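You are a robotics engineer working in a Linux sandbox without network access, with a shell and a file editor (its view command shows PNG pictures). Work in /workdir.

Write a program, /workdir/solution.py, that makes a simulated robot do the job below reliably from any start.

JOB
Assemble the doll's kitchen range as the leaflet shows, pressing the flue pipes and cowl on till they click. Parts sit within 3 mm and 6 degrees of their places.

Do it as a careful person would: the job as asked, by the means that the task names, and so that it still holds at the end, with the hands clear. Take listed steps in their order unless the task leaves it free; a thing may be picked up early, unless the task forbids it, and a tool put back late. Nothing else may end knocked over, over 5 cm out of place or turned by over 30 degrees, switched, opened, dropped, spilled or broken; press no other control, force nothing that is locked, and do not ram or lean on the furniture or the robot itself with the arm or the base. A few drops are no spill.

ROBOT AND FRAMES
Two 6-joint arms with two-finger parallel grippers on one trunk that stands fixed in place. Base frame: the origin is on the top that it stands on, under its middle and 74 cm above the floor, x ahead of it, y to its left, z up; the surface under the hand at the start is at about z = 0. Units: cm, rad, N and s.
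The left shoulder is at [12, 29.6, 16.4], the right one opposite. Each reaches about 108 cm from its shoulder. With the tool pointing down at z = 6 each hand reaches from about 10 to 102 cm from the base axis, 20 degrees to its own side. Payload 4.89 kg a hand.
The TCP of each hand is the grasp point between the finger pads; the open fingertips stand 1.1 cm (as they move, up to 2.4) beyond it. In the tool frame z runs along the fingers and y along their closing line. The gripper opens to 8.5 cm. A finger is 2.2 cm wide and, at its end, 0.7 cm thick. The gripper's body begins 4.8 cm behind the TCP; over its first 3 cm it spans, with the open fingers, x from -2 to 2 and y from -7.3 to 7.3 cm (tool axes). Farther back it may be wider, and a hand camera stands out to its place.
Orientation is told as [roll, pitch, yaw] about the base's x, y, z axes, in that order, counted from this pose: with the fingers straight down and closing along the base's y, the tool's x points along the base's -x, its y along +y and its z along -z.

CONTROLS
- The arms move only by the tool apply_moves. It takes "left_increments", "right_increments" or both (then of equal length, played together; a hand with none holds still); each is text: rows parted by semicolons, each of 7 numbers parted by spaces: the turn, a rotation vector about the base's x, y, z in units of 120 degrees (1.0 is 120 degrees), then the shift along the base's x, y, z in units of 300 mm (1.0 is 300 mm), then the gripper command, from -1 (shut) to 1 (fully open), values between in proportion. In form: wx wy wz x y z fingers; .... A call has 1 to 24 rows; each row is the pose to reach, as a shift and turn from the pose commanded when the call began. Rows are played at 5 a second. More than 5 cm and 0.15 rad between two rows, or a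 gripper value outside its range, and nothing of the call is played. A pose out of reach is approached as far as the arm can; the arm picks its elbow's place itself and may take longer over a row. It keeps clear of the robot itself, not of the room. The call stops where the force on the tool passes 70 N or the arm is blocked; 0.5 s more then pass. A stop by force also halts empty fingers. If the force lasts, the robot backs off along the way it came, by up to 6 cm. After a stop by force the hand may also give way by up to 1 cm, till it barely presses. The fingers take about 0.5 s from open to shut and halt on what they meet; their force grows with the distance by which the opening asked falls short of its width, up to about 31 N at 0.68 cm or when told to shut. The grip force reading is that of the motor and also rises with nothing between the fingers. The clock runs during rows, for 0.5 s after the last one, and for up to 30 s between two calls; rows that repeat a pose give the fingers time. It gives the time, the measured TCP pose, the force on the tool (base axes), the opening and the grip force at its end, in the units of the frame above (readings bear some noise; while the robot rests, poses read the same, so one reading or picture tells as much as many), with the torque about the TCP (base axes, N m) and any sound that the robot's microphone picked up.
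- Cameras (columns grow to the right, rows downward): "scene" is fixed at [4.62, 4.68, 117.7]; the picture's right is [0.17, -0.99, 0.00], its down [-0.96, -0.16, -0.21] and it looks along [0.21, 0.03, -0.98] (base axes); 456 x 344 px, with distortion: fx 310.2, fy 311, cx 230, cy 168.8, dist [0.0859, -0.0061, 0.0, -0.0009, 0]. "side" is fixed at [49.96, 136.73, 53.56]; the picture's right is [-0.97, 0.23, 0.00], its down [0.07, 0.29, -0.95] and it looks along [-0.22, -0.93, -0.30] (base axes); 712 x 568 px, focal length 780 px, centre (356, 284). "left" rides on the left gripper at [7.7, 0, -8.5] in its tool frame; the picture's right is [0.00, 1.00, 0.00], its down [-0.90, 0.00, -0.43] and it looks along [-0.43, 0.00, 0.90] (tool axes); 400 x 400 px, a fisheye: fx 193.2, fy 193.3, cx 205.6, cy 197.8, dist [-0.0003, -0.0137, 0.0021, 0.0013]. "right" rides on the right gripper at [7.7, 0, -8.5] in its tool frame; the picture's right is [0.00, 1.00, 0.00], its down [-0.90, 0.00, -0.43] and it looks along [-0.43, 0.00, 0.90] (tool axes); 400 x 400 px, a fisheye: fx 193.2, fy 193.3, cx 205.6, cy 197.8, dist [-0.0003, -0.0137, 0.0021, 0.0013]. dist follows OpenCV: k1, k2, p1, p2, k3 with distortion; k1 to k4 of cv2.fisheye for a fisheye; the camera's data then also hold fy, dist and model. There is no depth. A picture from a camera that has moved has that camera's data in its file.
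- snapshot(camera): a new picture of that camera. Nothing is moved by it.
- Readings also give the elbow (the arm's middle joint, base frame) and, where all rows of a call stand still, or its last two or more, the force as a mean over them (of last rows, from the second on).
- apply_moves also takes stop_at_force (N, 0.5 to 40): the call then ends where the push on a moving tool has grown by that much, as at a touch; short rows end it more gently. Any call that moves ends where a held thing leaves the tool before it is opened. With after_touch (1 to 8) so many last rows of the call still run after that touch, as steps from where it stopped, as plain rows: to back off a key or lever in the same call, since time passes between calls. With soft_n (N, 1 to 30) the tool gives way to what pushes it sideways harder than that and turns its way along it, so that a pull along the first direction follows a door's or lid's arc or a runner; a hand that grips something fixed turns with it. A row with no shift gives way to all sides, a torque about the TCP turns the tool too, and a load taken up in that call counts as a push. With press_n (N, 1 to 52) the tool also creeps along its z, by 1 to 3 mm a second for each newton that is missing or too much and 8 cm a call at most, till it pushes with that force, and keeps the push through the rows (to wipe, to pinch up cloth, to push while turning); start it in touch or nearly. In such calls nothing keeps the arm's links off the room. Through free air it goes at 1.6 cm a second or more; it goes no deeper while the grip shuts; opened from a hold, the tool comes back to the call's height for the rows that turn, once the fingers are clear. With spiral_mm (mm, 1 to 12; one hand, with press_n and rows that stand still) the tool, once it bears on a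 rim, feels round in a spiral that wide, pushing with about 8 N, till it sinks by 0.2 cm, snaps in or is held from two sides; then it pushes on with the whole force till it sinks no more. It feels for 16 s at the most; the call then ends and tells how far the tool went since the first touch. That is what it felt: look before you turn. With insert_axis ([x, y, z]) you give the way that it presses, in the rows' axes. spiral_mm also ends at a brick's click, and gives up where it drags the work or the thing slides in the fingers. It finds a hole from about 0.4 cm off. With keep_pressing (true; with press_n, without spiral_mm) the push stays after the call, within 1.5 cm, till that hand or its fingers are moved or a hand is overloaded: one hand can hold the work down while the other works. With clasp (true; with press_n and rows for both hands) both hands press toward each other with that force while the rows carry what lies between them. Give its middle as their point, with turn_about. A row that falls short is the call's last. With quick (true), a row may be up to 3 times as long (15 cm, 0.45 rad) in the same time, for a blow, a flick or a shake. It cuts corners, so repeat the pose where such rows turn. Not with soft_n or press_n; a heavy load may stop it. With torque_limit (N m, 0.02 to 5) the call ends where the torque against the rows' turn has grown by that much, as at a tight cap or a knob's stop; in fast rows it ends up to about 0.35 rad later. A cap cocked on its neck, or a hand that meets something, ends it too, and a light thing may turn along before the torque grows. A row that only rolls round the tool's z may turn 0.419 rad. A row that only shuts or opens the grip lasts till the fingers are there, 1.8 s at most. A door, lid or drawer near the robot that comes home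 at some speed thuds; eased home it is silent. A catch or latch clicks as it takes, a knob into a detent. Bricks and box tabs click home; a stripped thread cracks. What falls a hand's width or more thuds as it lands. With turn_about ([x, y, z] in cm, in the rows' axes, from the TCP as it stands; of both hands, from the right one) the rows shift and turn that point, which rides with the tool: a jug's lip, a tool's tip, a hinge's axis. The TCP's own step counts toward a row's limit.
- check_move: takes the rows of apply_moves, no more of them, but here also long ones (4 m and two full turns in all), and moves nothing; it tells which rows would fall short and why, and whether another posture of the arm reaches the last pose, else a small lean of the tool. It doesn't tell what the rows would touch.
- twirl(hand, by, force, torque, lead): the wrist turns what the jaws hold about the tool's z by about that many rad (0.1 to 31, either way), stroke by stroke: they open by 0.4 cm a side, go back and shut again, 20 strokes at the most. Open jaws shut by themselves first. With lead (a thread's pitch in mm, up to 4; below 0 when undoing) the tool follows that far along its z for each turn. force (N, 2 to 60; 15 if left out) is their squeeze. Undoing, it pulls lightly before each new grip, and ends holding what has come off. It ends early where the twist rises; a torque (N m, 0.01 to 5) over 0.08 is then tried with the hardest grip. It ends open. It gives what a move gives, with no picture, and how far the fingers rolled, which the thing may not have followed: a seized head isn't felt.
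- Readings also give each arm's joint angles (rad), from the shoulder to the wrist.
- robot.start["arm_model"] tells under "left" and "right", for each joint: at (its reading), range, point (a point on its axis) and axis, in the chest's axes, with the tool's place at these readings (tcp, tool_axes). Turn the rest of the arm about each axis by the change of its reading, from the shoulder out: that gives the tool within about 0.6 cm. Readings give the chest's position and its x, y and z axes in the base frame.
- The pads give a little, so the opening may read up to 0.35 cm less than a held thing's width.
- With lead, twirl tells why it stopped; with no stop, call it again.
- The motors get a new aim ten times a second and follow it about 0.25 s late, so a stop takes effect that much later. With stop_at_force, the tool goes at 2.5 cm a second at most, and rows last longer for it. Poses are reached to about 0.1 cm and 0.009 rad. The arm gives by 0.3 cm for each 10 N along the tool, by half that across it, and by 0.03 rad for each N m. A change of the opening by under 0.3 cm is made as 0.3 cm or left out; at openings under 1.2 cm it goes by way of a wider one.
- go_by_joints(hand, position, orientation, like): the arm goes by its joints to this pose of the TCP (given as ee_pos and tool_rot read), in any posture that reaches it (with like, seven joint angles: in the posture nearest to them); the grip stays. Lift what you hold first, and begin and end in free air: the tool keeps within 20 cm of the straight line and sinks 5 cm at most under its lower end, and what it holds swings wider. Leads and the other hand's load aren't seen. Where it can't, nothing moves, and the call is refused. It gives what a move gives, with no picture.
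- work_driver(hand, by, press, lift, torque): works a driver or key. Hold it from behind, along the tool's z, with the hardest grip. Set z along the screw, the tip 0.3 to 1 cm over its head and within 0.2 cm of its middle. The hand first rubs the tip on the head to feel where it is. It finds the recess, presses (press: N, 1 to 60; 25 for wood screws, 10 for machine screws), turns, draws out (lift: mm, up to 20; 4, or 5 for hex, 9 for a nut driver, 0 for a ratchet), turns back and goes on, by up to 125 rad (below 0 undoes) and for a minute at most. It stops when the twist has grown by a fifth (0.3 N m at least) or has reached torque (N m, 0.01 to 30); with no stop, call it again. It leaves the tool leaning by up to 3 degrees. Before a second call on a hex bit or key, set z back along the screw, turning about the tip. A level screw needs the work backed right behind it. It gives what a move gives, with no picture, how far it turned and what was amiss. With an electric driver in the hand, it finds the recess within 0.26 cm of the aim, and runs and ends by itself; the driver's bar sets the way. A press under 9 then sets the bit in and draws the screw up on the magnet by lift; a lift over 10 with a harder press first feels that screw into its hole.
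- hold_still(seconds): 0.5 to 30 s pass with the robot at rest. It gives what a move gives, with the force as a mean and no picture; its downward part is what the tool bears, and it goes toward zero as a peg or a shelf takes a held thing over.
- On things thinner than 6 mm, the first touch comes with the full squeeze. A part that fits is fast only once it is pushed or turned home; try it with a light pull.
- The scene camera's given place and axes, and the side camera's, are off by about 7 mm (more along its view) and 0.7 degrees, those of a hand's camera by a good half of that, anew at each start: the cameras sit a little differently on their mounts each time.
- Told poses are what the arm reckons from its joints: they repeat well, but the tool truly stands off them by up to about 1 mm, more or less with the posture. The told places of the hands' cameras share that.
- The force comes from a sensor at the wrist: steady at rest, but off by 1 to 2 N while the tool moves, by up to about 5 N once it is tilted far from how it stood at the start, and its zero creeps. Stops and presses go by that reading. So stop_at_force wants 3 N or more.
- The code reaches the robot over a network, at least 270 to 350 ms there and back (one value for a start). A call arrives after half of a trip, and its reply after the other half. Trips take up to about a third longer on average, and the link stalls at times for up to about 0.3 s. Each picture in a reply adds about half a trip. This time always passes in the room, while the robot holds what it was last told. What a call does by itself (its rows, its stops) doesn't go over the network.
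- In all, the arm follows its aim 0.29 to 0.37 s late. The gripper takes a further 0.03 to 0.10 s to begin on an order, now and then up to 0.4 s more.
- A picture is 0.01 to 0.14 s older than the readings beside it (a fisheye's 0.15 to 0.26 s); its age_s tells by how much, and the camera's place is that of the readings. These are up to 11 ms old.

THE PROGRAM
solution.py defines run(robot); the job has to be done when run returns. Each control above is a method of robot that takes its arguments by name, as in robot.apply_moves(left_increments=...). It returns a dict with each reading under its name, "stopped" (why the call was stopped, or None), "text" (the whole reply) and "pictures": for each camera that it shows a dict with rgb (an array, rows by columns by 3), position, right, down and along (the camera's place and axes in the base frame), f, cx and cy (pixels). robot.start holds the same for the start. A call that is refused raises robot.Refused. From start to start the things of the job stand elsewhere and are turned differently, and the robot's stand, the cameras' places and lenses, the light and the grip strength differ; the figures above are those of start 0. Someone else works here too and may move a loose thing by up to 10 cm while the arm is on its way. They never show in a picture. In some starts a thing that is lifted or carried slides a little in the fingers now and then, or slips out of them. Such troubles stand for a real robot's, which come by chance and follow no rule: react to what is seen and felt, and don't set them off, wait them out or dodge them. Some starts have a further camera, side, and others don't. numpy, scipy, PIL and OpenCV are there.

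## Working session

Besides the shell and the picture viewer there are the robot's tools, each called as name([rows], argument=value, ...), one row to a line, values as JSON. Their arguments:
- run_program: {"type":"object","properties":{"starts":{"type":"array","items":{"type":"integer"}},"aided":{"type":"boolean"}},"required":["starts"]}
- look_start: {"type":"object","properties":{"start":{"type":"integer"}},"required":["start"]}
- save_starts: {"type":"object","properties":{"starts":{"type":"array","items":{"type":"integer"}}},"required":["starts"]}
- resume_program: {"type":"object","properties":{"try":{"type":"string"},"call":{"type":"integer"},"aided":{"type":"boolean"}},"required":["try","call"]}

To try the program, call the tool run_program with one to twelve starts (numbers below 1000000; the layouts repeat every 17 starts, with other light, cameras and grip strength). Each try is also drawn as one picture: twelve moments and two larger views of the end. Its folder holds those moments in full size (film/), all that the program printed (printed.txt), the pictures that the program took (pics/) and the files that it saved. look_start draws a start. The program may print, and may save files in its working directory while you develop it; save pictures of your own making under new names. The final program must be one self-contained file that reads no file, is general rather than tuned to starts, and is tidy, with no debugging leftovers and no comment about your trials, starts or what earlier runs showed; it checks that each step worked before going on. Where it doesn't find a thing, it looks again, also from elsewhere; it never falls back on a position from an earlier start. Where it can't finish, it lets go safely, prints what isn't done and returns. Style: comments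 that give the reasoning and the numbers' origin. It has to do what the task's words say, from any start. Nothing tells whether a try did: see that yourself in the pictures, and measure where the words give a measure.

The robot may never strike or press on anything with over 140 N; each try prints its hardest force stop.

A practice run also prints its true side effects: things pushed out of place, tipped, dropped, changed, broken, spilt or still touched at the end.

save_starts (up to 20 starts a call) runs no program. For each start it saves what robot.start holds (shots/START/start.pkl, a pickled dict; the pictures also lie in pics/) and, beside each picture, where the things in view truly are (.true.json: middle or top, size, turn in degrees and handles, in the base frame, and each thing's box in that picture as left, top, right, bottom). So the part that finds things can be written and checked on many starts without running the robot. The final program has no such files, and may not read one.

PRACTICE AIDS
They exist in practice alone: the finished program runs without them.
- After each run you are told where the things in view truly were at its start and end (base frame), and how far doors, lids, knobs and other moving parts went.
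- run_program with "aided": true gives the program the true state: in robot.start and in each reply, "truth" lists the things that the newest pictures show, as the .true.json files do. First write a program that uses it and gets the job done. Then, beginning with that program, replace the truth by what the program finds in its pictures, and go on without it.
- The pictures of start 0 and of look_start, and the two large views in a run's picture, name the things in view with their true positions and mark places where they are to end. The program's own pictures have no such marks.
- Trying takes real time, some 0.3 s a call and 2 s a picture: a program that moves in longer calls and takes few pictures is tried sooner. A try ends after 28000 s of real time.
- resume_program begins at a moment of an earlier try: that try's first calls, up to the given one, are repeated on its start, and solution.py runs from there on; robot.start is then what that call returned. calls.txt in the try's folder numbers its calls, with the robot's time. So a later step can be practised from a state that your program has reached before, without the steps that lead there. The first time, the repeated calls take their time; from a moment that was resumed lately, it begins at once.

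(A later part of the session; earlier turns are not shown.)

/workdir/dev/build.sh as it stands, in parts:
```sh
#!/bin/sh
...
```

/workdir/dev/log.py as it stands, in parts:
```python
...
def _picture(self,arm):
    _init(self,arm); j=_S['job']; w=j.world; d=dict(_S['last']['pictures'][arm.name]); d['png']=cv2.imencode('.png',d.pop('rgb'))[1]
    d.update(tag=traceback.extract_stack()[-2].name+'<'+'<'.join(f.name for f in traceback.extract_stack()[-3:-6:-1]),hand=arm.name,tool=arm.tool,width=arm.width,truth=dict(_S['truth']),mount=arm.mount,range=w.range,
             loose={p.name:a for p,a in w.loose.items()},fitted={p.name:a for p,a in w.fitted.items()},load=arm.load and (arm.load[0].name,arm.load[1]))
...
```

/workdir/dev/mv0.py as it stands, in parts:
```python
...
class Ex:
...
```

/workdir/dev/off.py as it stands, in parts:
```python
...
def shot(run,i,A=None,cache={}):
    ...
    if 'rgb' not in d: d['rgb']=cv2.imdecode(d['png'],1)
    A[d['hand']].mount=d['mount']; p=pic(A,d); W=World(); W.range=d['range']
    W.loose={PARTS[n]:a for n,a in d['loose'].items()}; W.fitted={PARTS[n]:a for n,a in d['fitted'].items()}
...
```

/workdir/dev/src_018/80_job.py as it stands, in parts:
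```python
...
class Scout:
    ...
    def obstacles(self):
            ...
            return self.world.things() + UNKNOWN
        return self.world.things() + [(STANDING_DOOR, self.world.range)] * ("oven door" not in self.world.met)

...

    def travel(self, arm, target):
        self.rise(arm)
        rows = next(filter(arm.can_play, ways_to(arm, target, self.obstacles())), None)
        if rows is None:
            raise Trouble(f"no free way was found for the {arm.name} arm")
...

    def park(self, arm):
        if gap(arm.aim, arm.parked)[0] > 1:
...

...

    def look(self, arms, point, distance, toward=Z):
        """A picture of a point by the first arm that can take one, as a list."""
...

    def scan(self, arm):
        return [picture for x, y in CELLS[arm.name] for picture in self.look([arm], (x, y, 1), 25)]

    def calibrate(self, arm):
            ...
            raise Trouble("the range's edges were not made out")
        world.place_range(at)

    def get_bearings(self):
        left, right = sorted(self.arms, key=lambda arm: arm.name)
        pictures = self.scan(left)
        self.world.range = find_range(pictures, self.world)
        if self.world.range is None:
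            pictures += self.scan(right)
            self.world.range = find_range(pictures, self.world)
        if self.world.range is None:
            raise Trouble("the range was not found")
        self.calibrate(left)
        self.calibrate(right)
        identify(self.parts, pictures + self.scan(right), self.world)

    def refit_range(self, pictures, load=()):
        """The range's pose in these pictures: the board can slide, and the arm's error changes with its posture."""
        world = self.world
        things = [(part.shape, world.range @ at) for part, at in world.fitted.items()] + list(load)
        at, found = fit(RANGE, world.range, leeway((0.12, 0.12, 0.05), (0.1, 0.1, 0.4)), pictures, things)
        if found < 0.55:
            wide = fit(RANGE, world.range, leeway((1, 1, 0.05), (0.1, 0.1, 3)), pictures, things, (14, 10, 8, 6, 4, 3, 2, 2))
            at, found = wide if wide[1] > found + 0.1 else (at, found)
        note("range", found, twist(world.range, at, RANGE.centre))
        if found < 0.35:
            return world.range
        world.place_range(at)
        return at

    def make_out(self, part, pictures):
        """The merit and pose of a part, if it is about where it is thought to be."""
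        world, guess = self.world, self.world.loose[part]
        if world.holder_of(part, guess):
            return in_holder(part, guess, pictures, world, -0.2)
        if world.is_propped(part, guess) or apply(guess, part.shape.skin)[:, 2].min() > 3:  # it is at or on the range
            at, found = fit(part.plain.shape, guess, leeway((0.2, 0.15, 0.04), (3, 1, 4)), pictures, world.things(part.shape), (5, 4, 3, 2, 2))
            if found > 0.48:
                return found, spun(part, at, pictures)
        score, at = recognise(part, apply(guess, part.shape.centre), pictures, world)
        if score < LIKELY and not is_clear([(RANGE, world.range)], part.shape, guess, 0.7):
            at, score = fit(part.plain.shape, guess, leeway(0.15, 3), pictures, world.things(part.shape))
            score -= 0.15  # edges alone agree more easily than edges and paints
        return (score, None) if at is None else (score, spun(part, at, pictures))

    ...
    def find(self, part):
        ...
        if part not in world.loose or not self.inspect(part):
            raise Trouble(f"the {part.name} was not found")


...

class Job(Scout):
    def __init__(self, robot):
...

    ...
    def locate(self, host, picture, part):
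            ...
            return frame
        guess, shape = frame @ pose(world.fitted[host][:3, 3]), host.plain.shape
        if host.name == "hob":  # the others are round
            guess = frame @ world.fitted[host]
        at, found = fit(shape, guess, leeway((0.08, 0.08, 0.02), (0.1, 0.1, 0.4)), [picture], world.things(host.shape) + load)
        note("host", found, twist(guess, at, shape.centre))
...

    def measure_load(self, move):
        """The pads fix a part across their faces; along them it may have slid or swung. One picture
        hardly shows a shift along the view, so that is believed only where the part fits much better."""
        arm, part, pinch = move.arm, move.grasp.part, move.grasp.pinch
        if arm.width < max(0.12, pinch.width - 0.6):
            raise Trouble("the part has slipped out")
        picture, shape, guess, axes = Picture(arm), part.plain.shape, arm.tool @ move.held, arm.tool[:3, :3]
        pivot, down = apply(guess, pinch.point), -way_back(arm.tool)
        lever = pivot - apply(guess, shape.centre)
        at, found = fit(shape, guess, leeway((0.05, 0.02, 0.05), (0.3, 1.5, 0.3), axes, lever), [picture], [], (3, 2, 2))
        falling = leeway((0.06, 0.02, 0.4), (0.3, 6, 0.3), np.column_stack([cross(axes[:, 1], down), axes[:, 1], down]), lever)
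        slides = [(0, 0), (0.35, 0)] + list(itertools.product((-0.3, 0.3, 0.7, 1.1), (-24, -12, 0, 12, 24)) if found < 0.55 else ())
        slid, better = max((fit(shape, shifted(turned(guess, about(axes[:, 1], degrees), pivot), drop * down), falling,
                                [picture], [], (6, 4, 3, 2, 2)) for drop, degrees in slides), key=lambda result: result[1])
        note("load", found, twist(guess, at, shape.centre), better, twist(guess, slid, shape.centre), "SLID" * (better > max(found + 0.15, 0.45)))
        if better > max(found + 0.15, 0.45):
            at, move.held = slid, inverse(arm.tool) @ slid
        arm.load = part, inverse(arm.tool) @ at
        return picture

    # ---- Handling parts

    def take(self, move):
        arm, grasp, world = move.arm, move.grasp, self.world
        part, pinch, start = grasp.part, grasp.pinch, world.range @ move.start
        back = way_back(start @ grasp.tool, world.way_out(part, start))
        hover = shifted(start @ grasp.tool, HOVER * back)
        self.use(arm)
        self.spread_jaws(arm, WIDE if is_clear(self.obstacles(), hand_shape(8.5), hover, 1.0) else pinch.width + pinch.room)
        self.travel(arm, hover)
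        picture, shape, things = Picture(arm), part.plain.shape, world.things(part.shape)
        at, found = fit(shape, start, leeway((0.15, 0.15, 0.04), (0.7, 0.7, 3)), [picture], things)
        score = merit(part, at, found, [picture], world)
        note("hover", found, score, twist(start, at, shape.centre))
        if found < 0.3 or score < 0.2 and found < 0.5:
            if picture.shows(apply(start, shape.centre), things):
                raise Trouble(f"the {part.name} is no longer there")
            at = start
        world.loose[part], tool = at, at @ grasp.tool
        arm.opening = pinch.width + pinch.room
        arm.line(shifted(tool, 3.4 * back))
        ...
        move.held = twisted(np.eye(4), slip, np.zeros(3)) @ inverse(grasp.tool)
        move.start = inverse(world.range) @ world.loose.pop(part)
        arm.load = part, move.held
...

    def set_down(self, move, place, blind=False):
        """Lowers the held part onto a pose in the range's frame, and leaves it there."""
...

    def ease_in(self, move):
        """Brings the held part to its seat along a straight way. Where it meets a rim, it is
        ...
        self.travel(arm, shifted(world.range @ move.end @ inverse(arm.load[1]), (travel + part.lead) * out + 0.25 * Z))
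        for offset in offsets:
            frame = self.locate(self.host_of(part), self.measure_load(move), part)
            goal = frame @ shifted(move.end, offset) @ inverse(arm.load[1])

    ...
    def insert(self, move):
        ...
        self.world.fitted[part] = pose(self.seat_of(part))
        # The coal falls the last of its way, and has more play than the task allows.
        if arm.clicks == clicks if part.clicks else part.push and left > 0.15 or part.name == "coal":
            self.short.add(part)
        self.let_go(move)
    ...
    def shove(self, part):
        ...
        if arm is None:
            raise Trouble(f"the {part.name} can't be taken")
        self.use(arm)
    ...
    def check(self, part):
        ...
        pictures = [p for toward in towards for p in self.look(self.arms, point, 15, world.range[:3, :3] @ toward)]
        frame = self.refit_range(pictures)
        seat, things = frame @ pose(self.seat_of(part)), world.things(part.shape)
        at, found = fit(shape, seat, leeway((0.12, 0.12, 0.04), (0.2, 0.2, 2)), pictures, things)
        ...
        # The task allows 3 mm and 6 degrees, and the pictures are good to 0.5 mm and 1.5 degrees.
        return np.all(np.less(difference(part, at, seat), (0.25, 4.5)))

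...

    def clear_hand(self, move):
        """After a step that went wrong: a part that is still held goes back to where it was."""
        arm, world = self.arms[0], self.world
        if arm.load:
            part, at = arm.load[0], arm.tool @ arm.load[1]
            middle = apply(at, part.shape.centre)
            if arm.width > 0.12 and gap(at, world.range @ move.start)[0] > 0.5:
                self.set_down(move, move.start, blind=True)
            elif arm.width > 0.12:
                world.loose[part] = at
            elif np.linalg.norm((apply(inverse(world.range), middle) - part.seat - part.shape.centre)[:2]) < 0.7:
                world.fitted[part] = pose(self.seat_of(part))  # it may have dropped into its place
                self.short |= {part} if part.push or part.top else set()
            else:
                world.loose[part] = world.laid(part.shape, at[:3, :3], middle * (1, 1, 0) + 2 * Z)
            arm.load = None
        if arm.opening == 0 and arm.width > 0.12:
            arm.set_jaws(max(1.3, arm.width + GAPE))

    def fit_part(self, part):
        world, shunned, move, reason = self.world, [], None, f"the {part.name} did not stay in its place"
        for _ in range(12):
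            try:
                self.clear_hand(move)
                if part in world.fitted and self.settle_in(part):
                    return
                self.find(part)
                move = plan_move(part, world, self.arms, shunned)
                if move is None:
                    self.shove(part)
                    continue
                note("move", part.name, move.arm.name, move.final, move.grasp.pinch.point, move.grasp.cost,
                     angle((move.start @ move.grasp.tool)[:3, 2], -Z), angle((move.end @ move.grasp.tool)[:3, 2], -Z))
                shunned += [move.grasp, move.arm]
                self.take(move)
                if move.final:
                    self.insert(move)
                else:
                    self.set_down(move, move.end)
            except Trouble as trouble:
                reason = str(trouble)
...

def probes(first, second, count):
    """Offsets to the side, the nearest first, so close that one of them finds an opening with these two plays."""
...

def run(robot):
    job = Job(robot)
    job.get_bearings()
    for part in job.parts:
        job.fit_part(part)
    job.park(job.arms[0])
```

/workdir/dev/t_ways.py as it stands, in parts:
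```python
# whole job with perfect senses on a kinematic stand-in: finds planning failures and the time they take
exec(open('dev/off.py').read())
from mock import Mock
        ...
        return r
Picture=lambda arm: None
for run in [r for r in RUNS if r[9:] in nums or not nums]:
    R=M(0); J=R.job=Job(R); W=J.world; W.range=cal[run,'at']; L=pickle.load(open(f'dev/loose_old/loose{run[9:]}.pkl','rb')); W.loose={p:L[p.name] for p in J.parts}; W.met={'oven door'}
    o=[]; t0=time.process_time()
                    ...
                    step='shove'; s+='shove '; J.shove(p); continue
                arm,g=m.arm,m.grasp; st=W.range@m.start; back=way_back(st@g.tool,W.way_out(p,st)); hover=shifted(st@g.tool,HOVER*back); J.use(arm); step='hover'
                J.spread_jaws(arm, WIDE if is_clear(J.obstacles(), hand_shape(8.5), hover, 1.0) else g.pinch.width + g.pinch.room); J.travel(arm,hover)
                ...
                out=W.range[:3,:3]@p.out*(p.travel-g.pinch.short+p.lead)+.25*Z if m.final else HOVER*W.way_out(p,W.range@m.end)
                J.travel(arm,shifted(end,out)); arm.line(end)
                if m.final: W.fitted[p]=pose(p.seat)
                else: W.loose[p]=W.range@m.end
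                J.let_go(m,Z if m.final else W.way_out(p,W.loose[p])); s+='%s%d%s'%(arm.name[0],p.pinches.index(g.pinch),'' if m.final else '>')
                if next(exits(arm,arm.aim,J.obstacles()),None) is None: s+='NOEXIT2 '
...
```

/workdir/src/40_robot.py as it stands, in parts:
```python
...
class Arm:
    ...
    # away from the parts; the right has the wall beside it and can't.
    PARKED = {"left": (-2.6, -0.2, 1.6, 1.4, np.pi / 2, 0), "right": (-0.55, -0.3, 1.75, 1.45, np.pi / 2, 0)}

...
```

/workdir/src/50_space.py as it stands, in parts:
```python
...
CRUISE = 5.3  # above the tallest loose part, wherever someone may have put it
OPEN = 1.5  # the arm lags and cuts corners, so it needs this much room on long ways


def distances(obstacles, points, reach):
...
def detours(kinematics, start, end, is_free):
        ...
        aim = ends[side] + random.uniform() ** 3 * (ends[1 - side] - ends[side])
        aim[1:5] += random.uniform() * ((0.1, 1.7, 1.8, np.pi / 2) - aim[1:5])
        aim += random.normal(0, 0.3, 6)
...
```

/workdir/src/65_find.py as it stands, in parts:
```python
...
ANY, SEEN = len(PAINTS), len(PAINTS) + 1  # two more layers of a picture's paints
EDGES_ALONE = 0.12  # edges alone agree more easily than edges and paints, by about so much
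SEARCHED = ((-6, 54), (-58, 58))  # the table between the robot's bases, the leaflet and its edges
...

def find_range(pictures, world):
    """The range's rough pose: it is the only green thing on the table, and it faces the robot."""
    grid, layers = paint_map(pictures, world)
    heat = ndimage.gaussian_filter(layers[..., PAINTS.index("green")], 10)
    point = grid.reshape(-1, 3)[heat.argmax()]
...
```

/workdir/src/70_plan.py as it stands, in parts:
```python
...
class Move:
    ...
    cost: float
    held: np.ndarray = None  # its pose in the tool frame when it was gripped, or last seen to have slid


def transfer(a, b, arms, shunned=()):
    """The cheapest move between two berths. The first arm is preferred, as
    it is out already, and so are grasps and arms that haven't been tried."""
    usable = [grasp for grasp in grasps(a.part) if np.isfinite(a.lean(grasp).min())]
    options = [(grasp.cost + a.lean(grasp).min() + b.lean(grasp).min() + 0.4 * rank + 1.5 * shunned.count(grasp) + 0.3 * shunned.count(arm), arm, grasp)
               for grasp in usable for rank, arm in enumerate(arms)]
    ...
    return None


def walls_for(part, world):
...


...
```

```bash
cd /workdir; cat > /tmp/ed.py <<'E'
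def sub(f,a,b,n=1):
    s=open(f).read(); assert s.count(a)>=1,(f,a); assert n==0 or s.count(a)==n,(f,a,s.count(a)); open(f,'w').write(s.replace(a,b))
def span(f,a,b,new):
    s=open(f).read(); i=s.index(a); j=s.index(b,i) if b else len(s); open(f,'w').write(s[:i]+new+s[j:])
J='src/80_job.py'
sub(J,"[(STANDING_DOOR, self.world.range)]","[(STANDING_DOOR, self.world.board)]")
span(J,"    def look(self, arms","    def scan(",'''    def look_from(self, arm, tool):
        """A picture from a pose, as a list that is empty where no way leads there."""
        self.spread_jaws(arm, WIDE)  # so they hide the least
        self.rise(arm)
        rows = next(filter(arm.can_play, ways_to(arm, tool, self.obstacles())), None)
        if rows is None:
            return []
        arm.play(rows)
        return [Picture(arm)]

    def look(self, arms, point, distance, toward=Z):
        """A picture of a point by the first arm that can take one, as a list."""
        for arm in arms:
            for tool in itertools.islice(viewpoints(arm, np.array(point, float), distance, unit(toward), self.obstacles()), 3):
                self.use(arm)
                pictures = self.look_from(arm, tool)
                if pictures:
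                    return pictures
        return []

''')
sub(J,"""        world.place_range(at)

    def get_bearings""","""        world.place_range(at)
        world.board = world.range

    def get_bearings""")
span(J,"    def get_bearings","    def make_out(",'''    def get_bearings(self):
        world = self.world = World()
        left, right = sorted(self.arms, key=lambda arm: arm.name)
        pictures = self.scan(left)
        at = find_range(pictures)
        if at is None:
            pictures += self.scan(right)
            at = find_range(pictures)
        if at is None:
            raise Trouble("the range was not found")
        world.board = world.range = at
        self.calibrate(left)
        self.calibrate(right)
        identify(self.parts, pictures + self.scan(right), world)

    def see_range(self, pictures, guess, others, roughly=False):
        """The range's pose in these pictures, and the share of its outline that is found."""
        things = [(part.shape, guess @ at) for part, at in self.world.fitted.items()] + others
        if roughly:
            return fit(RANGE, guess, leeway((1, 1, 0.05), (0.1, 0.1, 3)), pictures, things, (14, 10, 8, 6, 4, 3, 2, 2))
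        return fit(RANGE, guess, leeway((0.12, 0.12, 0.05), (0.1, 0.1, 0.4)), pictures, things)

    def refit_range(self, pictures, others):
        """The range's pose anew: it may have been moved, and the arm's error changes with its posture."""
        world, before = self.world, self.world.range
        at, found = self.see_range(pictures, before, others)
        for guess in (before, find_range(pictures)) if pictures and found < 0.55 else ():
            if guess is not None:
                wide = self.see_range(pictures, guess, others, roughly=True)
                at, found = wide if wide[1] > found + 0.1 else (at, found)
        note("range", found, twist(world.range, at, RANGE.centre))
        if found < 0.35:
            return before
        world.place_range(at)
        if gap(at, before)[0] > 1.5:
            raise Trouble("the range has been moved")
        return at

''')
sub(J,"            score -= 0.15  # edges alone agree more easily than edges and paints\n","            score -= EDGES_ALONE\n")
sub(J,'raise Trouble(f"the {part.name} was not found")','raise Stuck(f"the {part.name} was not found")')
sub(J,'''raise Trouble(f"the {part.name} can't be taken")''','''raise Stuck(f"the {part.name} can't be taken")''')
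sub(J,"""        guess, shape = frame @ pose(world.fitted[host][:3, 3]), host.plain.shape
        if host.name == "hob":  # the others are round
            guess = frame @ world.fitted[host]
""","""        shape, seated = host.plain.shape, world.fitted[host]
        guess = frame @ (pose(seated[:3, 3]) if host.plain.order == ROUND else seated)
""")
span(J,"    def measure_load(","    # ---- Handling parts",'''    def measure_load(self, move):
        """Takes a picture of the held part, and measures how it sits between the pads."""
        arm, part = move.arm, move.grasp.part
        move.check_grip()
        picture = Picture(arm)
        at, found = move.fit_held([picture], [])
        note("load", found, twist(arm.tool @ move.held, at, part.shape.centre))
        arm.load = part, inverse(arm.tool) @ at
        return picture

    def side_view(self, arm, things):
        """A picture of a held part by the other hand, past the fingers and well towards the pads' faces, as a list."""
        helper, shape, at = arm.other, arm.load[0].plain.shape, arm.tool @ arm.load[1]
        point, skin, closing = apply(at, shape.centre), apply(at, shape.skin), arm.tool[:3, 1]

        def is_good(tool):
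            away = skin - apply(tool, helper.mount[:3, 3])
            hidden = first_hits(things, skin[0] - away[0], unit(away))[0] < np.linalg.norm(away, axis=1)
            return abs(unit(away.mean(axis=0)) @ closing) > 0.45 and hidden.mean() < 0.5

        sides = sorted((about(Z, a) @ unit(closing * (1, 1, 0)) for a in (-35, 35, 145, 215)),
                       key=lambda side: side @ (point - helper.kinematics.base))
        tools = (tool for side in sides for tool in itertools.islice(viewpoints(helper, point, 18, unit(side + 0.6 * Z), self.obstacles()), 8))
        for tool in itertools.islice(filter(is_good, tools), 3):
            pictures = self.look_from(helper, tool)
            if pictures:
                self.park(helper)
                return pictures
        return []

    def has_slid(self, move, picture):
        """The pads fix a part across their faces; along them it may slide down and swing. The hand's own
        camera looks along the pads and hardly shows that, so without a side view it has to be very plain."""
        arm, part, world = move.arm, move.grasp.part, self.world
        hand, load = (picture.hand, arm.tool), (part.plain.shape, arm.tool @ arm.load[1])
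        things = world.fixed() + [hand]
        sides = self.side_view(arm, things)
        for side in sides:  # the two arms err differently, and the range shows by how much
            own, other = (self.see_range([p], world.range, [hand, load])[0] for p in (picture, side))
            side.tool = own @ inverse(other) @ side.tool
        at, found = move.fit_held([picture] + sides, things)
        slid, better = move.fit_slid([picture] + sides, things)
        note("side", len(sides), found, twist(arm.tool @ move.held, at, part.shape.centre), better, twist(arm.tool @ move.held, slid, part.shape.centre),
             "SLID" * (better >= max(found + (0.05 if sides else 0.15), 0.45)))
        if better < max(found + (0.05 if sides else 0.15), 0.45):
            return False
        move.held = inverse(arm.tool) @ slid
        arm.load = part, move.held
        return True

''')
sub(J,"part, pinch, start = grasp.part, grasp.pinch, world.range @ move.start","part, pinch, start = grasp.part, grasp.pinch, move.start")
sub(J,"move.start = inverse(world.range) @ world.loose.pop(part)","move.start = world.loose.pop(part)")
sub(J,"""        self.rise(arm)
        self.measure_load(move)
""","""        self.rise(arm)
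        move.check_grip()
""")
span(J,"    def set_down(","    def ease_in(",'''    def set_down(self, move, back=False):
        """Lowers the held part onto the end of its move, or back onto its start, and leaves it there."""
        arm, part, world = move.arm, move.grasp.part, self.world
        place = move.start if back else world.range @ move.end
        out, lead = world.way_out(part, place), HOVER - 0.6 if back else 1.5
        self.travel(arm, shifted(place @ inverse(arm.load[1]), HOVER * out))
        if not back:
            picture = self.measure_load(move)
            if out[2] < 1:  # a propped door is let go just short of the wall, and tips against it
                frame = self.locate(None, picture, part)
                place = shifted(frame @ move.end, 0.12 * np.sign(out[1]) * frame[:3, 1])
        for offset in probes(0.06 * X, 0.06 * Y, 9 if world.holder_of(part, place) else 1):
            goal = shifted(place, offset) @ inverse(arm.load[1])
            arm.home_in(shifted(goal, lead * out), -0.6 * out)
            touched = arm.feel(-out, lead + 0.15, 3, (0, 1.5))
            note("set down", touched, twist(goal, arm.tool, np.zeros(3)), arm.force)
            if (arm.tool[:3, 3] - goal[:3, 3]) @ out < SLOT_DEPTH / 2:
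                break
        world.loose[part] = place
        self.let_go(move, out)

''')
sub(J,"""        for offset in offsets:
            frame = self.locate(self.host_of(part), self.measure_load(move), part)
            goal = frame""","""        untried = list(offsets)
        for count in range(len(offsets) + 4):
            picture = self.measure_load(move)
            if count in SECOND_LOOKS and self.has_slid(move, picture):
                untried = list(offsets)
            if not untried:
                break
            frame, offset = self.locate(self.host_of(part), picture, part), untried.pop(0)
            goal = frame""")
sub(J,"""class Job(Scout):""","""SECOND_LOOKS = (1, 4, 8, 12)  # after so many misses, a held part is looked at from the side


class Job(Scout):""")
sub(J,"""        # The coal falls the last of its way, and has more play than the task allows.
        if arm.clicks == clicks if part.clicks else part.push and left > 0.15 or part.name == "coal":
""","""        falls = part.tipped[1] > 0.5  # so the coal does, which has more play than the task allows
        if arm.clicks == clicks if part.clicks else part.push and left > 0.15 or falls:
""")
sub(J,"frame = self.refit_range(pictures)\n","frame = self.refit_range(pictures, [])\n")
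sub(J,"(0.25, 4.5)))","(0.25, 3.8)))")
span(J,"    def clear_hand(","def probes(",'''    def clear_hand(self, move):
        """After a step that went wrong: a part that is still held goes back to where it was."""
        arm, world = self.arms[0], self.world
        self.park(arm.other)
        if arm.load:
            part, at = arm.load[0], arm.tool @ arm.load[1]
            middle = apply(at, part.shape.centre)
            if arm.width > 0.12 and gap(at, move.start)[0] > 0.5:
                self.set_down(move, back=True)
            elif arm.width > 0.12:
                world.loose[part] = at
            elif np.linalg.norm((apply(inverse(world.range), middle) - part.seat - part.shape.centre)[:2]) < 0.7:
                world.fitted[part] = pose(self.seat_of(part))  # it may have dropped into its place
                self.short |= {part} if part.push or part.top else set()
            else:
                world.loose[part] = world.laid(part.shape, at[:3, :3], middle * (1, 1, 0) + 2 * Z)
            arm.load = None
        if arm.opening == 0 and arm.width > 0.12:
            arm.set_jaws(max(1.3, arm.width + GAPE))

    def fit_part(self, part):
        """Moves a part, and looks what has come of it, until it sits in its place."""
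        world, shunned, move = self.world, [], None
        troubles = [Trouble(f"the {part.name} did not stay in its place")]
        for _ in range(16):
            try:
                self.clear_hand(move)
                if part in world.fitted and self.settle_in(part):
                    return
                self.find(part)
                move = plan_move(part, world, self.arms, shunned)
                if move is None:
                    self.shove(part)
                    continue
                note("move", part.name, move.arm.name, move.final, move.grasp.pinch.point, move.grasp.cost,
                     angle((move.start @ move.grasp.tool)[:3, 2], -Z), angle((move.end @ move.grasp.tool)[:3, 2], -Z))
                shunned += [move.grasp, move.arm]
                self.take(move)
                if move.final:
                    self.insert(move)
                else:
                    self.set_down(move)
            except Trouble as trouble:
                troubles.append(trouble)
                note("trouble", str(trouble))
                if sum(isinstance(each, Stuck) for each in troubles) == 3:
                    break
        self.clear_hand(move)
        raise troubles[-1]

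    def withdraw(self):
        """Leaves the hands clear. A part that is still held is lowered onto whatever is under it."""
        for arm in self.arms:
            if arm.load:
                arm.feel(-Z, arm.tool[2, 3], 3)
                arm.set_jaws(max(1.3, arm.width + GAPE))
                arm.load = None
            self.park(arm)


''')
span(J,"def run(robot)",None,'''def run(robot):
    job, done = Job(robot), []
    try:
        try:
            job.get_bearings()
        except Trouble:
            job.get_bearings()  # something may have been moved between the pictures
        for part in job.parts:
            job.fit_part(part)
            done.append(part)
        print("The range is assembled.")
    except Trouble as trouble:
        print(f"Stopped, since {trouble}. Not done:", ", ".join(part.name for part in job.parts if part not in done))
    try:
        job.withdraw()
    except Trouble as trouble:
        print(f"The hands may not be clear, since {trouble}.")
''')
F='src/65_find.py'
sub(F,"def find_range(pictures, world):","def find_range(pictures):")
sub(F,"""    grid, layers = paint_map(pictures, world)
    heat = ndimage.gaussian_filter(layers[..., PAINTS.index("green")], 10)""","""    world = World()
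    grid, layers = paint_map(pictures, world)
    heat = ndimage.gaussian_filter(layers[..., PAINTS.index("green")], 10)""")
sub(F,"EDGES_ALONE = 0.12","EDGES_ALONE = 0.13")
P='src/70_plan.py'
sub(P,"""or last seen to have slid
""",'''or last seen to have slid

    def check_grip(self):
        if self.arm.width < max(0.12, self.grasp.pinch.width - 0.6):
            raise Trouble(f"the {self.grasp.part.name} has slipped out")

    def fit_held(self, pictures, things):
        """The held part's pose, and the share of its outline that is found, if it has kept its place."""
        shape, guess = self.grasp.part.plain.shape, self.arm.tool @ self.held
        lever = guess[:3, :3] @ (self.grasp.pinch.point - shape.centre)
        return fit(shape, guess, leeway((0.05, 0.02, 0.05), (0.3, 1.5, 0.3), self.arm.tool[:3, :3], lever), pictures, things, (3, 2, 2))

    def fit_slid(self, pictures, things):
        """The same, if it has slid down between the pads and swung about their closing line."""
        shape, guess = self.grasp.part.plain.shape, self.arm.tool @ self.held
        pivot, closing, down = apply(guess, self.grasp.pinch.point), self.arm.tool[:3, 1], -way_back(self.arm.tool)
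        known = leeway((0.1, 0.02, 0.4), (0.3, 6, 0.3), np.column_stack([cross(closing, down), closing, down]),
                       pivot - apply(guess, shape.centre))
        guesses = [shifted(turned(guess, about(closing, degrees), pivot), drop * down)
                   for drop in (-0.2, 0.25, 0.7, 1.1) for degrees in (-24, -12, 0, 12, 24)]
        return max((fit(shape, each, known, pictures, things, (6, 4, 3, 2, 2)) for each in guesses), key=lambda result: result[1])
''')
# dev
sub('dev/log.py',"mount=arm.mount,range=w.range,","mount=arm.mount,range=w.range,board=w.board,other=(arm.other.tool,arm.other.width,arm.other.load and (arm.other.load[0].name,arm.other.load[1])),")
sub('dev/log.py',"    job.park(job.arms[0])","    job.withdraw()")
sub('dev/off.py',"W.range=d['range']","W.range=d['range']; W.board=d.get('board',W.range)")
sub('dev/t_ways.py',"W.range=cal[run,'at']","W.board=W.range=cal[run,'at']")
sub('dev/t_ways.py',"st=W.range@m.start","st=m.start")
sub('dev/t_ways.py',"J.travel(arm,shifted(end,out)); arm.line(end)","""J.travel(arm,shifted(end,out))
                if m.final and 'side' in sys.argv:
                    step='side'; t1=time.process_time(); s+='[%d %.0fs]'%(len(J.side_view(arm,W.fixed()+[(hand_shape(round(arm.width,1)),arm.tool)])),time.process_time()-t1)
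                arm.line(end)""")
sub('dev/t_ways.py',"Picture=lambda arm: None","Picture=lambda arm: 1")
sub('dev/t_find.py',"W.range=cal[run,'at']","W.board=W.range=cal[run,'at']")
E
python3 /tmp/ed.py; nproc; for g in "2 7" "9 18" "20 22" "23 25"; do ./py dev/t_ways.py side $g > "/tmp/w_$g.txt" 2>&1 & done; wait; cat /tmp/w_*.txt | cut -c1-420
```

```text
2
Still running in the background as job /tmp/bash_jobs.1000/a59040aa7545 (pid 8299).
```

```bash
cd /workdir; ls /tmp/bash_jobs.1000/a59040aa7545; cat /tmp/w_*.txt | cut -c1-420; ps aux | grep t_ways | grep -v grep | wc -l
```

```text
pid
rc
stderr
stdout
waiter
L2 cpu 232 sim 1082 calls 347 grate:[1 0s]r0 loaf :[1 1s]r0 coal:r0>[1 1s]r0 ash p:[1 0s]r0 oven :!!side: no free way was found for the left arm (66s) fire :shove r1>[1 1s]r3 hob:!!side: no free way was found for the left arm (29s) long :r1>[1 0s]r1 brass:r0>[1 1s]r0 cowl:!!side: no free way was found for the left arm (26s) pot:!!carry: no free way was found for the right arm (18s) cover:[1 29s]r0 (30s) kettl:!!side:
L7 cpu 147 sim 1096 calls 369 grate:r0>[1 0s]r0 loaf :l1>[1 2s]l0 coal:[1 2s]l0 ash p:[1 1s]l0 oven :[0 34s]l3 (34s) fire :l1>[0 33s]l3 (37s) hob:[0 31s]l0 (31s) long :[1 1s]l1 brass:[1 3s]l0 cowl:[1 1s]l0 pot:[1 1s]l5 cover:[1 1s]l0 kettl:[1 2s]l0 lid:[1 0s]r0
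L3 cpu 201 sim 1114 calls 353 grate:[1 0s]r0 loaf :[1 1s]r0 coal:l0>[1 2s]l0 ash p:[1 1s]l0 oven :[1 4s]l3 fire :r1>[1 1s]r3 hob:!!side: no free way was found for the left arm (36s) long :[1 0s]r1 brass:[1 7s]r0 cowl:!!side: no free way was found for the left arm (28s) pot:r3>[1 0s]r5 (48s) cover:[1 1s]r0 kettl:!!side: no free way was found for the left arm (44s) lid:[1 0s]r0
L5 cpu 101 sim 1099 calls 348 grate:[1 2s]l0 loaf :[1 1s]r0 coal:[1 0s]r0 ash p:[1 0s]r0 oven :[1 7s]r3 fire :r2>[1 0s]r3 hob:!!side: no free way was found for the left arm (29s) long :r2>[1 0s]r1 brass:[1 0s]r0 cowl:[1 6s]r0 pot:[1 0s]r5 cover:[0 1s]r0 kettl:!!side: no free way was found for the left arm (32s) lid:[1 0s]r0
L6 cpu 211 sim 1116 calls 358 grate:r0>[1 0s]r0 loaf :shove [1 11s]r0 (25s) coal:[1 1s]r0 ash p:r4>[1 0s]r0 oven :!!side: no free way was found for the left arm (62s) fire :r1>[1 1s]r3 hob:!!side: no free way was found for the left arm (28s) long :r1>[1 0s]r1 brass:[1 0s]r0 cowl:!!side: no free way was found for the left arm (26s) pot:[1 0s]r5 cover:[0 1s]r0 kettl:!!side: no free way was found for the left arm (25s) 
L8 cpu 94 sim 1163 calls 372 grate:!!side: no free way was found for the left arm (25s) loaf :[1 1s]r0 coal:[1 0s]r0 ash p:r1>[1 0s]r0 oven :[1 4s]r3 fire :r1>[1 0s]r4 hob:[1 21s]r0 (21s) long :r1>[1 0s]r1 brass:r0>[1 0s]r0 cowl:[1 2s]r0 pot:[1 0s]r5 cover:[0 1s]r0 kettl:[1 0s]r2 lid:[1 0s]r0
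L9 cpu 207 sim 1103 calls 364 grate:r0>[1 1s]r0 loaf :r0>[1 1s]r0 (15s) coal:[1 2s]l0 ash p:[1 1s]l0 oven :[0 41s]l3 (41s) fire :l1>[0 35s]l3 (39s) hob:[0 29s]l0 (30s) long :[1 8s]r0 brass:[1 6s]r0 cowl:[1 5s]r0 pot:[1 0s]r5 cover:[1 0s]r0 kettl:!!side: no free way was found for the left arm (29s) lid:[1 0s]r0
L1 cpu 208 sim 926 calls 288 grate:!!side: no free way was found for the right arm (25s) loaf :[1 1s]l0 coal:[1 0s]r0 ash p:[1 0s]r0 oven :!!side: no free way was found for the left arm (29s) fire :r1>!!side: no free way was found for the left arm (37s) hob:!!side: no free way was found for the left arm (31s) long :[1 0s]r1 brass:r0>[1 0s]r0 cowl:!!side: no free way was found for the left arm (30s) pot:[1 0s]r5 cover
0
```

```bash
cd /workdir; cat > dev/t_side.py <<'E'
# side views for each part held over its seat, by both arms, for the four board places
exec(open('dev/t_ways.py').read().split("for run in [r")[0])
names=[a for a in sys.argv[1:] if a in PARTS]
for by in [float(a[1:]) for a in sys.argv[1:] if a[0]=='y']:
  for hand in ('right','left'):
    o=[]
    R=M(0); J=R.job=Job(R); W=J.world; W.board=W.range=pose([25.2,by,.9]); W.met={'oven door'}
    for a in J.arms: a.line(a.parked,4)
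    arm=[a for a in J.arms if a.name==hand][0]; J.use(arm)
    for p in J.parts:
        if not names or p.name in names:
            seat=Berth(p,W); gs=sorted((g for g in grasps(p) if np.isfinite(seat.lean(g).min())),key=lambda g:g.cost+seat.lean(g).min())
            g=next((g for g in gs[:300] if seat.pose_for(arm,g) is not None),None)
            if g is None: o.append(p.name[:5]+':-')
            else:
                end=seat.pose_for(arm,g)@g.tool; arm.opening=g.pinch.width
                arm.line(shifted(end,np.array(p.out)*(p.travel-g.pinch.short+p.lead)+.25*Z),4); arm.load=p,inverse(g.tool); t1=time.process_time(); t2=R.t
                try: r=len(J.side_view(arm,W.fixed()+[(hand_shape(round(arm.width,1)),arm.tool)]))
                except Trouble as e:
                    r='!'; h=arm.other
                    if names: print(e,h.kinematics.solve(h.aim),clearances(h,[h.aim,h.parked],J.obstacles()),arm.kinematics.solve(arm.aim))
                    h.line(h.parked,4)
                o.append('%s:%s %.0f/%.0fs'%(p.name[:5],r,time.process_time()-t1,R.t-t2)); arm.load=None
        W.fitted[p]=pose(p.seat)
    print(by,hand,' '.join(o),flush=True)
E
timeout 500 ./py dev/t_side.py y2 hob cowl
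```

```text
no free way was found for the left arm [ 1.42   0.393  2.734  3.982  2.24  -2.036] [[ 2.445  0.6    2.124]
 [33.869  0.6   10.956]] [0.877 0.071 2.066 2.137 1.571 2.448]
2.0 right hob:! 32/20s cowl:1 24/20s
no free way was found for the right arm [ 1.21  -0.021  2.706  3.47   1.858 -2.132] [[ 5.214  0.6    1.543]
 [30.879 -1.88  11.071]] [ 0.817 -0.017  2.157  2.14   1.571 -0.754]
2.0 left hob:! 19/26s cowl:1 3/27s
```

```bash
cd /workdir; cat > dev/ed.py <<'E'
def sub(f,a,b,n=1):
    s=open(f).read(); assert s.count(a)>=1,(f,a); assert n==0 or s.count(a)==n,(f,a,s.count(a)); open(f,'w').write(s.replace(a,b))
def span(f,a,b,new):
    s=open(f).read(); i=s.index(a); j=s.index(b,i) if b else len(s); open(f,'w').write(s[:i]+new+s[j:])
MO,R,S,W,G,F,P,J=['src/%s.py'%n for n in '30_models 40_robot 50_space 55_world 60_sight 65_find 70_plan 80_job'.split()]
E
cat > /tmp/ed.py <<'E'
exec(open('dev/ed.py').read())
sub(R,"(-0.55, -0.3, 1.75, 1.45,","(-0.55, -0.3, 1.9, 1.6,")
span(J,"    def travel(","    def park(",'''    def way_to(self, arm, target):
        """Rises, and gives the rows from there to a pose, or None."""
        self.rise(arm)
        return next(filter(arm.can_play, ways_to(arm, target, self.obstacles())), None)

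    def travel(self, arm, target):
        rows = self.way_to(arm, target)
        if rows is None:
            raise Trouble(f"no free way was found for the {arm.name} arm")
        arm.play(rows)

''')
span(J,"    def look_from(","    def look(","")
sub(J,"""                pictures = self.look_from(arm, tool)
                if pictures:
                    return pictures
        return []

    def scan""","""                self.spread_jaws(arm, WIDE)  # so they hide the least
                rows = self.way_to(arm, tool)
                if rows:
                    arm.play(rows)
                    return [Picture(arm)]
        return []

    def scan""")
span(J,"        sides = sorted((about(Z, a) @ unit(closing","    def has_slid(",'''        def strain(tool):
            return np.abs(helper.kinematics.solve(tool)[1:5] - AT_EASE).sum()

        towards = [unit(about(Z, a) @ unit(closing * (1, 1, 0)) + 0.6 * Z) for a in (-35, 35, 145, 215)]
        tools = [tool for toward in towards for tool in itertools.islice(viewpoints(helper, point, 18, toward, self.obstacles()), 8)]
        self.spread_jaws(helper, WIDE)
        for tool in itertools.islice(filter(is_good, sorted(tools, key=strain)), 2):
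            rows, start = self.way_to(helper, tool), helper.aim
            if rows:
                helper.play(rows)
                picture = Picture(helper)
                helper.play(rows[::-1] + [start] * 2)
                return [picture]
        return []

''')
sub(S,"""see each other. They tend to where there is most room: drawn in and pointing down.\"\"\"""","""see each other. They tend to where there is most room.\"\"\"""")
sub(S,"((0.1, 1.7, 1.8, np.pi / 2) - aim[1:5])","(AT_EASE - aim[1:5])")
sub(S,"""on long ways
""","""on long ways
AT_EASE = np.array([0.1, 1.7, 1.8, np.pi / 2])  # the four middle joints of an arm that is drawn in and points down
""")
sub(J,"""            away = skin - apply(tool, helper.mount[:3, 3])
            hidden = first_hits(things, skin[0] - away[0], unit(away))[0] < np.linalg.norm(away, axis=1)
            return abs(unit(away.mean(axis=0)) @ closing) > 0.45""","""            eye = apply(tool, helper.mount[:3, 3])
            hidden = first_hits(things, eye, unit(skin - eye))[0] < np.linalg.norm(skin - eye, axis=1)
            return abs(unit(point - eye) @ closing) > 0.45""")
E
python3 /tmp/ed.py; (timeout 560 ./py dev/t_side.py y7 y-3 > /tmp/s1.txt 2>&1 &  timeout 560 ./py dev/t_side.py y2 y-13 > /tmp/s2.txt 2>&1; wait); cat /tmp/s1.txt /tmp/s2.txt
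```

```text
7.0 right grate:1 1/20s loaf :1 1/20s coal:1 1/20s ash p:1 1/20s oven :1 1/20s fire :1 1/20s hob:1 1/20s long :1 1/18s brass:0 1/0s cowl:1 1/20s pot:1 1/20s cover:0 29/0s kettl:1 3/30s lid:1 1/19s
7.0 left grate:1 1/16s loaf :1 1/13s coal:1 1/13s ash p:1 1/18s oven :1 1/11s fire :1 1/13s hob:1 1/11s long :1 1/11s brass:0 1/0s cowl:1 1/11s pot:1 1/11s cover:0 1/0s kettl:1 1/11s lid:1 1/11s
-3.0 right grate:1 1/21s loaf :1 1/21s coal:1 1/19s ash p:1 1/22s oven :1 1/22s fire :1 1/21s hob:1 1/21s long :1 1/20s brass:0 1/0s cowl:1 1/21s pot:1 1/21s cover:1 6/42s kettl:1 2/23s lid:1 1/21s
-3.0 left grate:1 1/15s loaf :1 1/9s coal:1 1/10s ash p:1 1/19s oven :1 1/10s fire :1 1/11s hob:1 1/10s long :1 1/9s brass:0 1/0s cowl:1 1/10s pot:1 1/11s cover:0 1/0s kettl:1 1/9s lid:1 1/9s
2.0 right grate:1 1/20s loaf :1 1/21s coal:1 1/20s ash p:1 1/21s oven :1 1/21s fire :1 1/20s hob:1 1/20s long :1 1/20s brass:0 1/0s cowl:1 1/20s pot:1 1/21s cover:1 8/39s kettl:1 2/27s lid:1 1/20s
2.0 left grate:1 1/16s loaf :1 1/11s coal:1 1/11s ash p:1 1/18s oven :1 1/10s fire :1 1/11s hob:1 1/11s long :1 1/16s brass:0 1/0s cowl:1 1/10s pot:1 1/11s cover:0 1/0s kettl:1 1/10s lid:1 1/11s
-13.0 right grate:1 1/23s loaf :1 1/27s coal:1 1/23s ash p:1 1/22s oven :1 1/27s fire :1 1/23s hob:1 1/25s long :1 1/25s brass:0 1/0s cowl:1 1/23s pot:1 1/25s cover:0 1/0s kettl:1 1/25s lid:1 1/22s
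-13.0 left grate:1 1/16s loaf :1 1/9s coal:1 1/9s ash p:1 1/18s oven :1 1/9s fire :1 1/9s hob:1 1/9s long :1 1/9s brass:0 1/0s cowl:1 1/8s pot:1 1/8s cover:0 1/0s kettl:1 1/8s lid:1 1/8s
```

```bash
cd /workdir; sed -i 's/hidden.mean() < 0.5/hidden.mean() < 0.65/' src/80_job.py; cat > dev/sub.py <<'E'
SUBSETS={71:('loaf tin','oven door')}
SECOND_LOOKS=(0,2,5,9)
E
dev/build.sh dev/sub.py dev/log.py; cat > /tmp/t.py <<'E'
exec(open('dev/off.py').read())
DEBUG=True
for run in ['018_start70','018_start72']:
    S=load(run); idx=[i for i,d in enumerate(S) if d['tag'].startswith('measure_load<ease') or d['tag'].startswith('look<<listcomp><check')or 'check' in d['tag']]
    for i in idx[::4][:5]:
        p=shot(run,i); J=Job(Fake()); J.world=p.W; true=p.W.range; p.W.range=p.W.board=turned(shifted(true,[4,-5,0]),about(Z,8),true[:3,3]); t=time.process_time()
        try: J.refit_range([p],[(p.load[0].plain.shape,p.load[1])] if p.load else [])
        except Trouble as e: print(e)
        print(run,i,S[i]['tag'][:30],list(S[i]['fitted']),np.round(gap(true,J.world.range),2),round(time.process_time()-t))
E
./py /tmp/t.py 2>&1 | grep -v '^range' | cut -c1-150; (./py dev/t_find.py > /tmp/find.txt 2>&1 &)
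```

```text
the range has been moved
018_start70 27 measure_load<ease_in<insert<fi [] [0.14 0.07] 1
018_start70 39 look<check<settle_in<fit_part ['loaf tin', 'ash pan'] [6.4 8. ] 1
the range has been moved
018_start70 48 measure_load<ease_in<insert<fi ['loaf tin', 'ash pan'] [0.02 0.06] 1
the range has been moved
018_start70 52 measure_load<ease_in<insert<fi ['loaf tin', 'ash pan'] [0.04 0.01] 1
the range has been moved
018_start70 56 measure_load<ease_in<insert<fi ['loaf tin', 'ash pan'] [0.04 0.08] 1
018_start72 27 measure_load<ease_in<insert<fi [] [6.4 8. ] 1
the range has been moved
018_start72 36 measure_load<ease_in<insert<fi ['hob'] [0.05 0.05] 1
018_start72 40 look<check<settle_in<fit_part ['hob', 'pot'] [6.4 8. ] 1
the range has been moved
018_start72 49 look<check<settle_in<fit_part ['hob', 'pot'] [0.09 0.18] 1
018_start72 56 look<check<settle_in<fit_part ['hob', 'pot', 'cover'] [6.4 8. ] 1
```

run_program(starts=[71], aided=true)

```text
start 71: the program ran to its end; ended at 317 s after 165 calls; force stops 0; side effects: none; picture: runs/019_start71/film.png
truly, at the start (base frame, cm): fire grate middle [12.0, 24.6, 0.7], turned 39.0 degrees; glowing coal heap middle [21.7, 47.9, 0.9], turned -129.0 degrees; loaf tin middle [9.4, 16.9, 1.1], turned 34.0 degrees; ash pan middle [37.8, -5.3, 1.8], turned 45.0 degrees; fire door panel middle [41.3, 32.9, 1.3], turned -165.0 degrees; oven door panel middle [37.0, 32.0, 3.7], turned -90.0 degrees; hob plate middle [38.9, 13.8, 1.9], turned -15.0 degrees; hotplate cover middle [18.5, -23.6, 2.0], turned 37.0 degrees; stew pot middle [19.5, -33.1, 1.7], turned -56.0 degrees; stew pot lid middle [25.8, -16.5, 1.9], turned 34.0 degrees; tiny kettle middle [44.8, 3.7, 3.0], turned -111.0 degrees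; long flue pipe middle [43.7, -14.6, 1.7], turned 84.0 degrees; brass flue pipe middle [39.2, -21.1, 1.7], turned 153.0 degrees; flue cowl middle [45.6, -2.1, 2.0], turned 99.0 degrees; range leaflet middle [61.0, 8.4, 13.3], turned -92.0 degrees; beige project board middle [33.5, 7.0, 1.1], turned -90.0 degrees
truly, at the end (base frame, cm): fire grate middle [12.0, 24.6, 0.7], turned 39.0 degrees; glowing coal heap middle [21.7, 47.9, 0.9], turned -129.0 degrees; loaf tin middle [25.4, 4.7, 4.8], turned 90.0 degrees; ash pan middle [37.8, -5.3, 1.8], turned 45.0 degrees; fire door panel middle [41.3, 32.9, 1.3], turned -165.0 degrees; oven door panel middle [22.3, 4.6, 6.5], turned -90.0 degrees; hob plate middle [38.9, 13.8, 1.9], turned -15.0 degrees; hotplate cover middle [18.5, -23.6, 2.0], turned 37.0 degrees; stew pot middle [19.5, -33.1, 1.7], turned -56.0 degrees; stew pot lid middle [25.8, -16.5, 1.9], turned 34.0 degrees; tiny kettle middle [44.8, 3.7, 3.0], turned -111.0 degrees; long flue pipe middle [43.7, -14.6, 1.7], turned 84.0 degrees; brass flue pipe middle [39.2, -21.1, 1.7], turned 153.0 degrees; flue cowl middle [45.6, -2.1, 2.0], turned 99.0 degrees
```

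```bash
cd /workdir; cat runs/019_start71/log.txt | cut -c1-170; cat /tmp/find.txt
```

```text
  48 p11 c38 calibrated left 0.69 5 (25.18 7.01 0.90)
  91 p16 c59 calibrated right 0.76 5 (25.19 7.03 0.89)
 116 p23 c80 found ()
 150 p24 c83 inspect loaf tin 0.62 (0.13 1.76)
 150 p24 c83 move loaf tin right True (0 0 1.15) 0.30 0.89 20.00
 156 p25 c88 hover 0.74 0.54 [0.12 0.07 0.03|0.3 -1.1 0.4]
 168 p25 c94 down False [0.07 -0.04 0.03|-0.2 -0.1 0.2] (0.00 -0.30 0.30)
 169 p25 c95 shut 2.31 2.30 (0.10 -0.20 -0.30)
 176 p26 c100    TRUTH held (-0.08 -0.03 0.13) tool (0.03 0.03 -0.15) tilt 20 20
 176 p26 c100 load 0.62 [-0.01 0.02 0.03|4.9 -0.0 1.7]
 198 p27 c106 side 1 0.56 [-0.04 -0.03 0.07|-0.3 -0.1 -0.2] 0.67 [-0.07 -0.01 0.16|-1.3 -0.0 -0.5] SLID
 198 p27 c106 range 0.70 [0.03 -0.00 -0.04|-0.0 0.1 -0.1]
 212 p27 c112 probe (0.00 0.00 0.00) True 0.21 [-0.06 0.03 0.03|-0.0 0.2 0.1] [-0.02 -0.01 0.21|0.2 -0.4 0.2] (-0.40 -0.30 -1.10) 2.28
 228 p29 c122    TRUTH seat (-0.05 0.08 0.16) yaw 90.00 tilt 0
 228 p29 c122 range 0.75 [0.03 -0.00 0.04|0.0 -0.0 0.0]
 228 p29 c122 check loaf tin 0.68 [-0.02 0.08 0.05|-0.0 -0.0 0.3] 0.68 [0.07 0.01 0.06|-3.7 -7.9 -0.4]
 228 p29 c122 DONE loaf tin 111.70
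 232 p30 c125 inspect oven door 0.72 (0.04 2.29)
 232 p30 c125 move oven door right True (0 0 5.26) 0.00 1.71 0.00
 236 p31 c128 hover 0.84 0.19 [-0.06 -0.07 0.01|-0.4 0.6 0.1]
 247 p31 c134 down False [-0.02 0.02 -0.03|-0.2 -0.3 -0.3] (-0.10 0.00 -0.10)
 249 p31 c135 shut 0.33 0.30 (-1.00 -0.20 0.00)
 255 p32 c140    TRUTH held (0.02 0.06 0.03) tool (0.06 0.02 -0.03) tilt 0 0
 255 p32 c140 load 0.92 [-0.01 -0.00 0.02|0.1 0.3 0.0]
 277 p33 c146 side 1 0.80 [-0.04 -0.04 0.01|-0.3 0.7 -0.0] 0.81 [-0.04 -0.05 0.00|-0.2 0.7 -0.1] 
 277 p33 c146 range 0.85 [-0.05 -0.05 0.02|-0.1 0.0 0.0]
 291 p33 c152 probe (0.00 0.00 0.00) True 0.06 [-0.05 0.03 0.01|-0.3 0.2 -0.2] [0.03 0.03 0.06|-0.2 0.2 -0.2] (-0.10 -0.20 -0.20) 0.33
 306 p35 c162    TRUTH seat (0.01 0.03 0.02) yaw -90.00 tilt 0
 306 p35 c162 range 0.76 [0.00 0.04 0.02|-0.1 -0.0 0.0]
 306 p35 c162 check oven door 0.80 [0.05 0.02 0.00|0.1 -0.1 -0.1] 0.82 [0.05 0.04 -0.00|0.4 -0.2 0.1]
 306 p35 c162 DONE oven door 78.00
 316 p35 c165 end; cpu 73.02
2 52s 
23 57s 
7 67s 
9 60s 
18 58s 
20 56s 
22 57s 
25 66s 
27 58s 
29 60s pot d0.0 t89
```

```bash
cd /workdir; S=400 C=4 ./py dev/show.py "19/71:26,27,32,33:all" | head -3; python3 - <<'E'
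s="SUBSETS={n:() for n in (51,52,54,58,59,61,64,67,70,74,77,80)}\nSECOND_LOOKS=(0,2,5,9)\n"
open('/workdir/dev/sub.py','w').write(s)
E
dev/build.sh dev/sub.py dev/log.py; cat /tmp/find.txt | tail -7
```

```text
9 60s 
18 58s 
20 56s 
22 57s 
25 66s 
27 58s 
29 60s pot d0.0 t89
```

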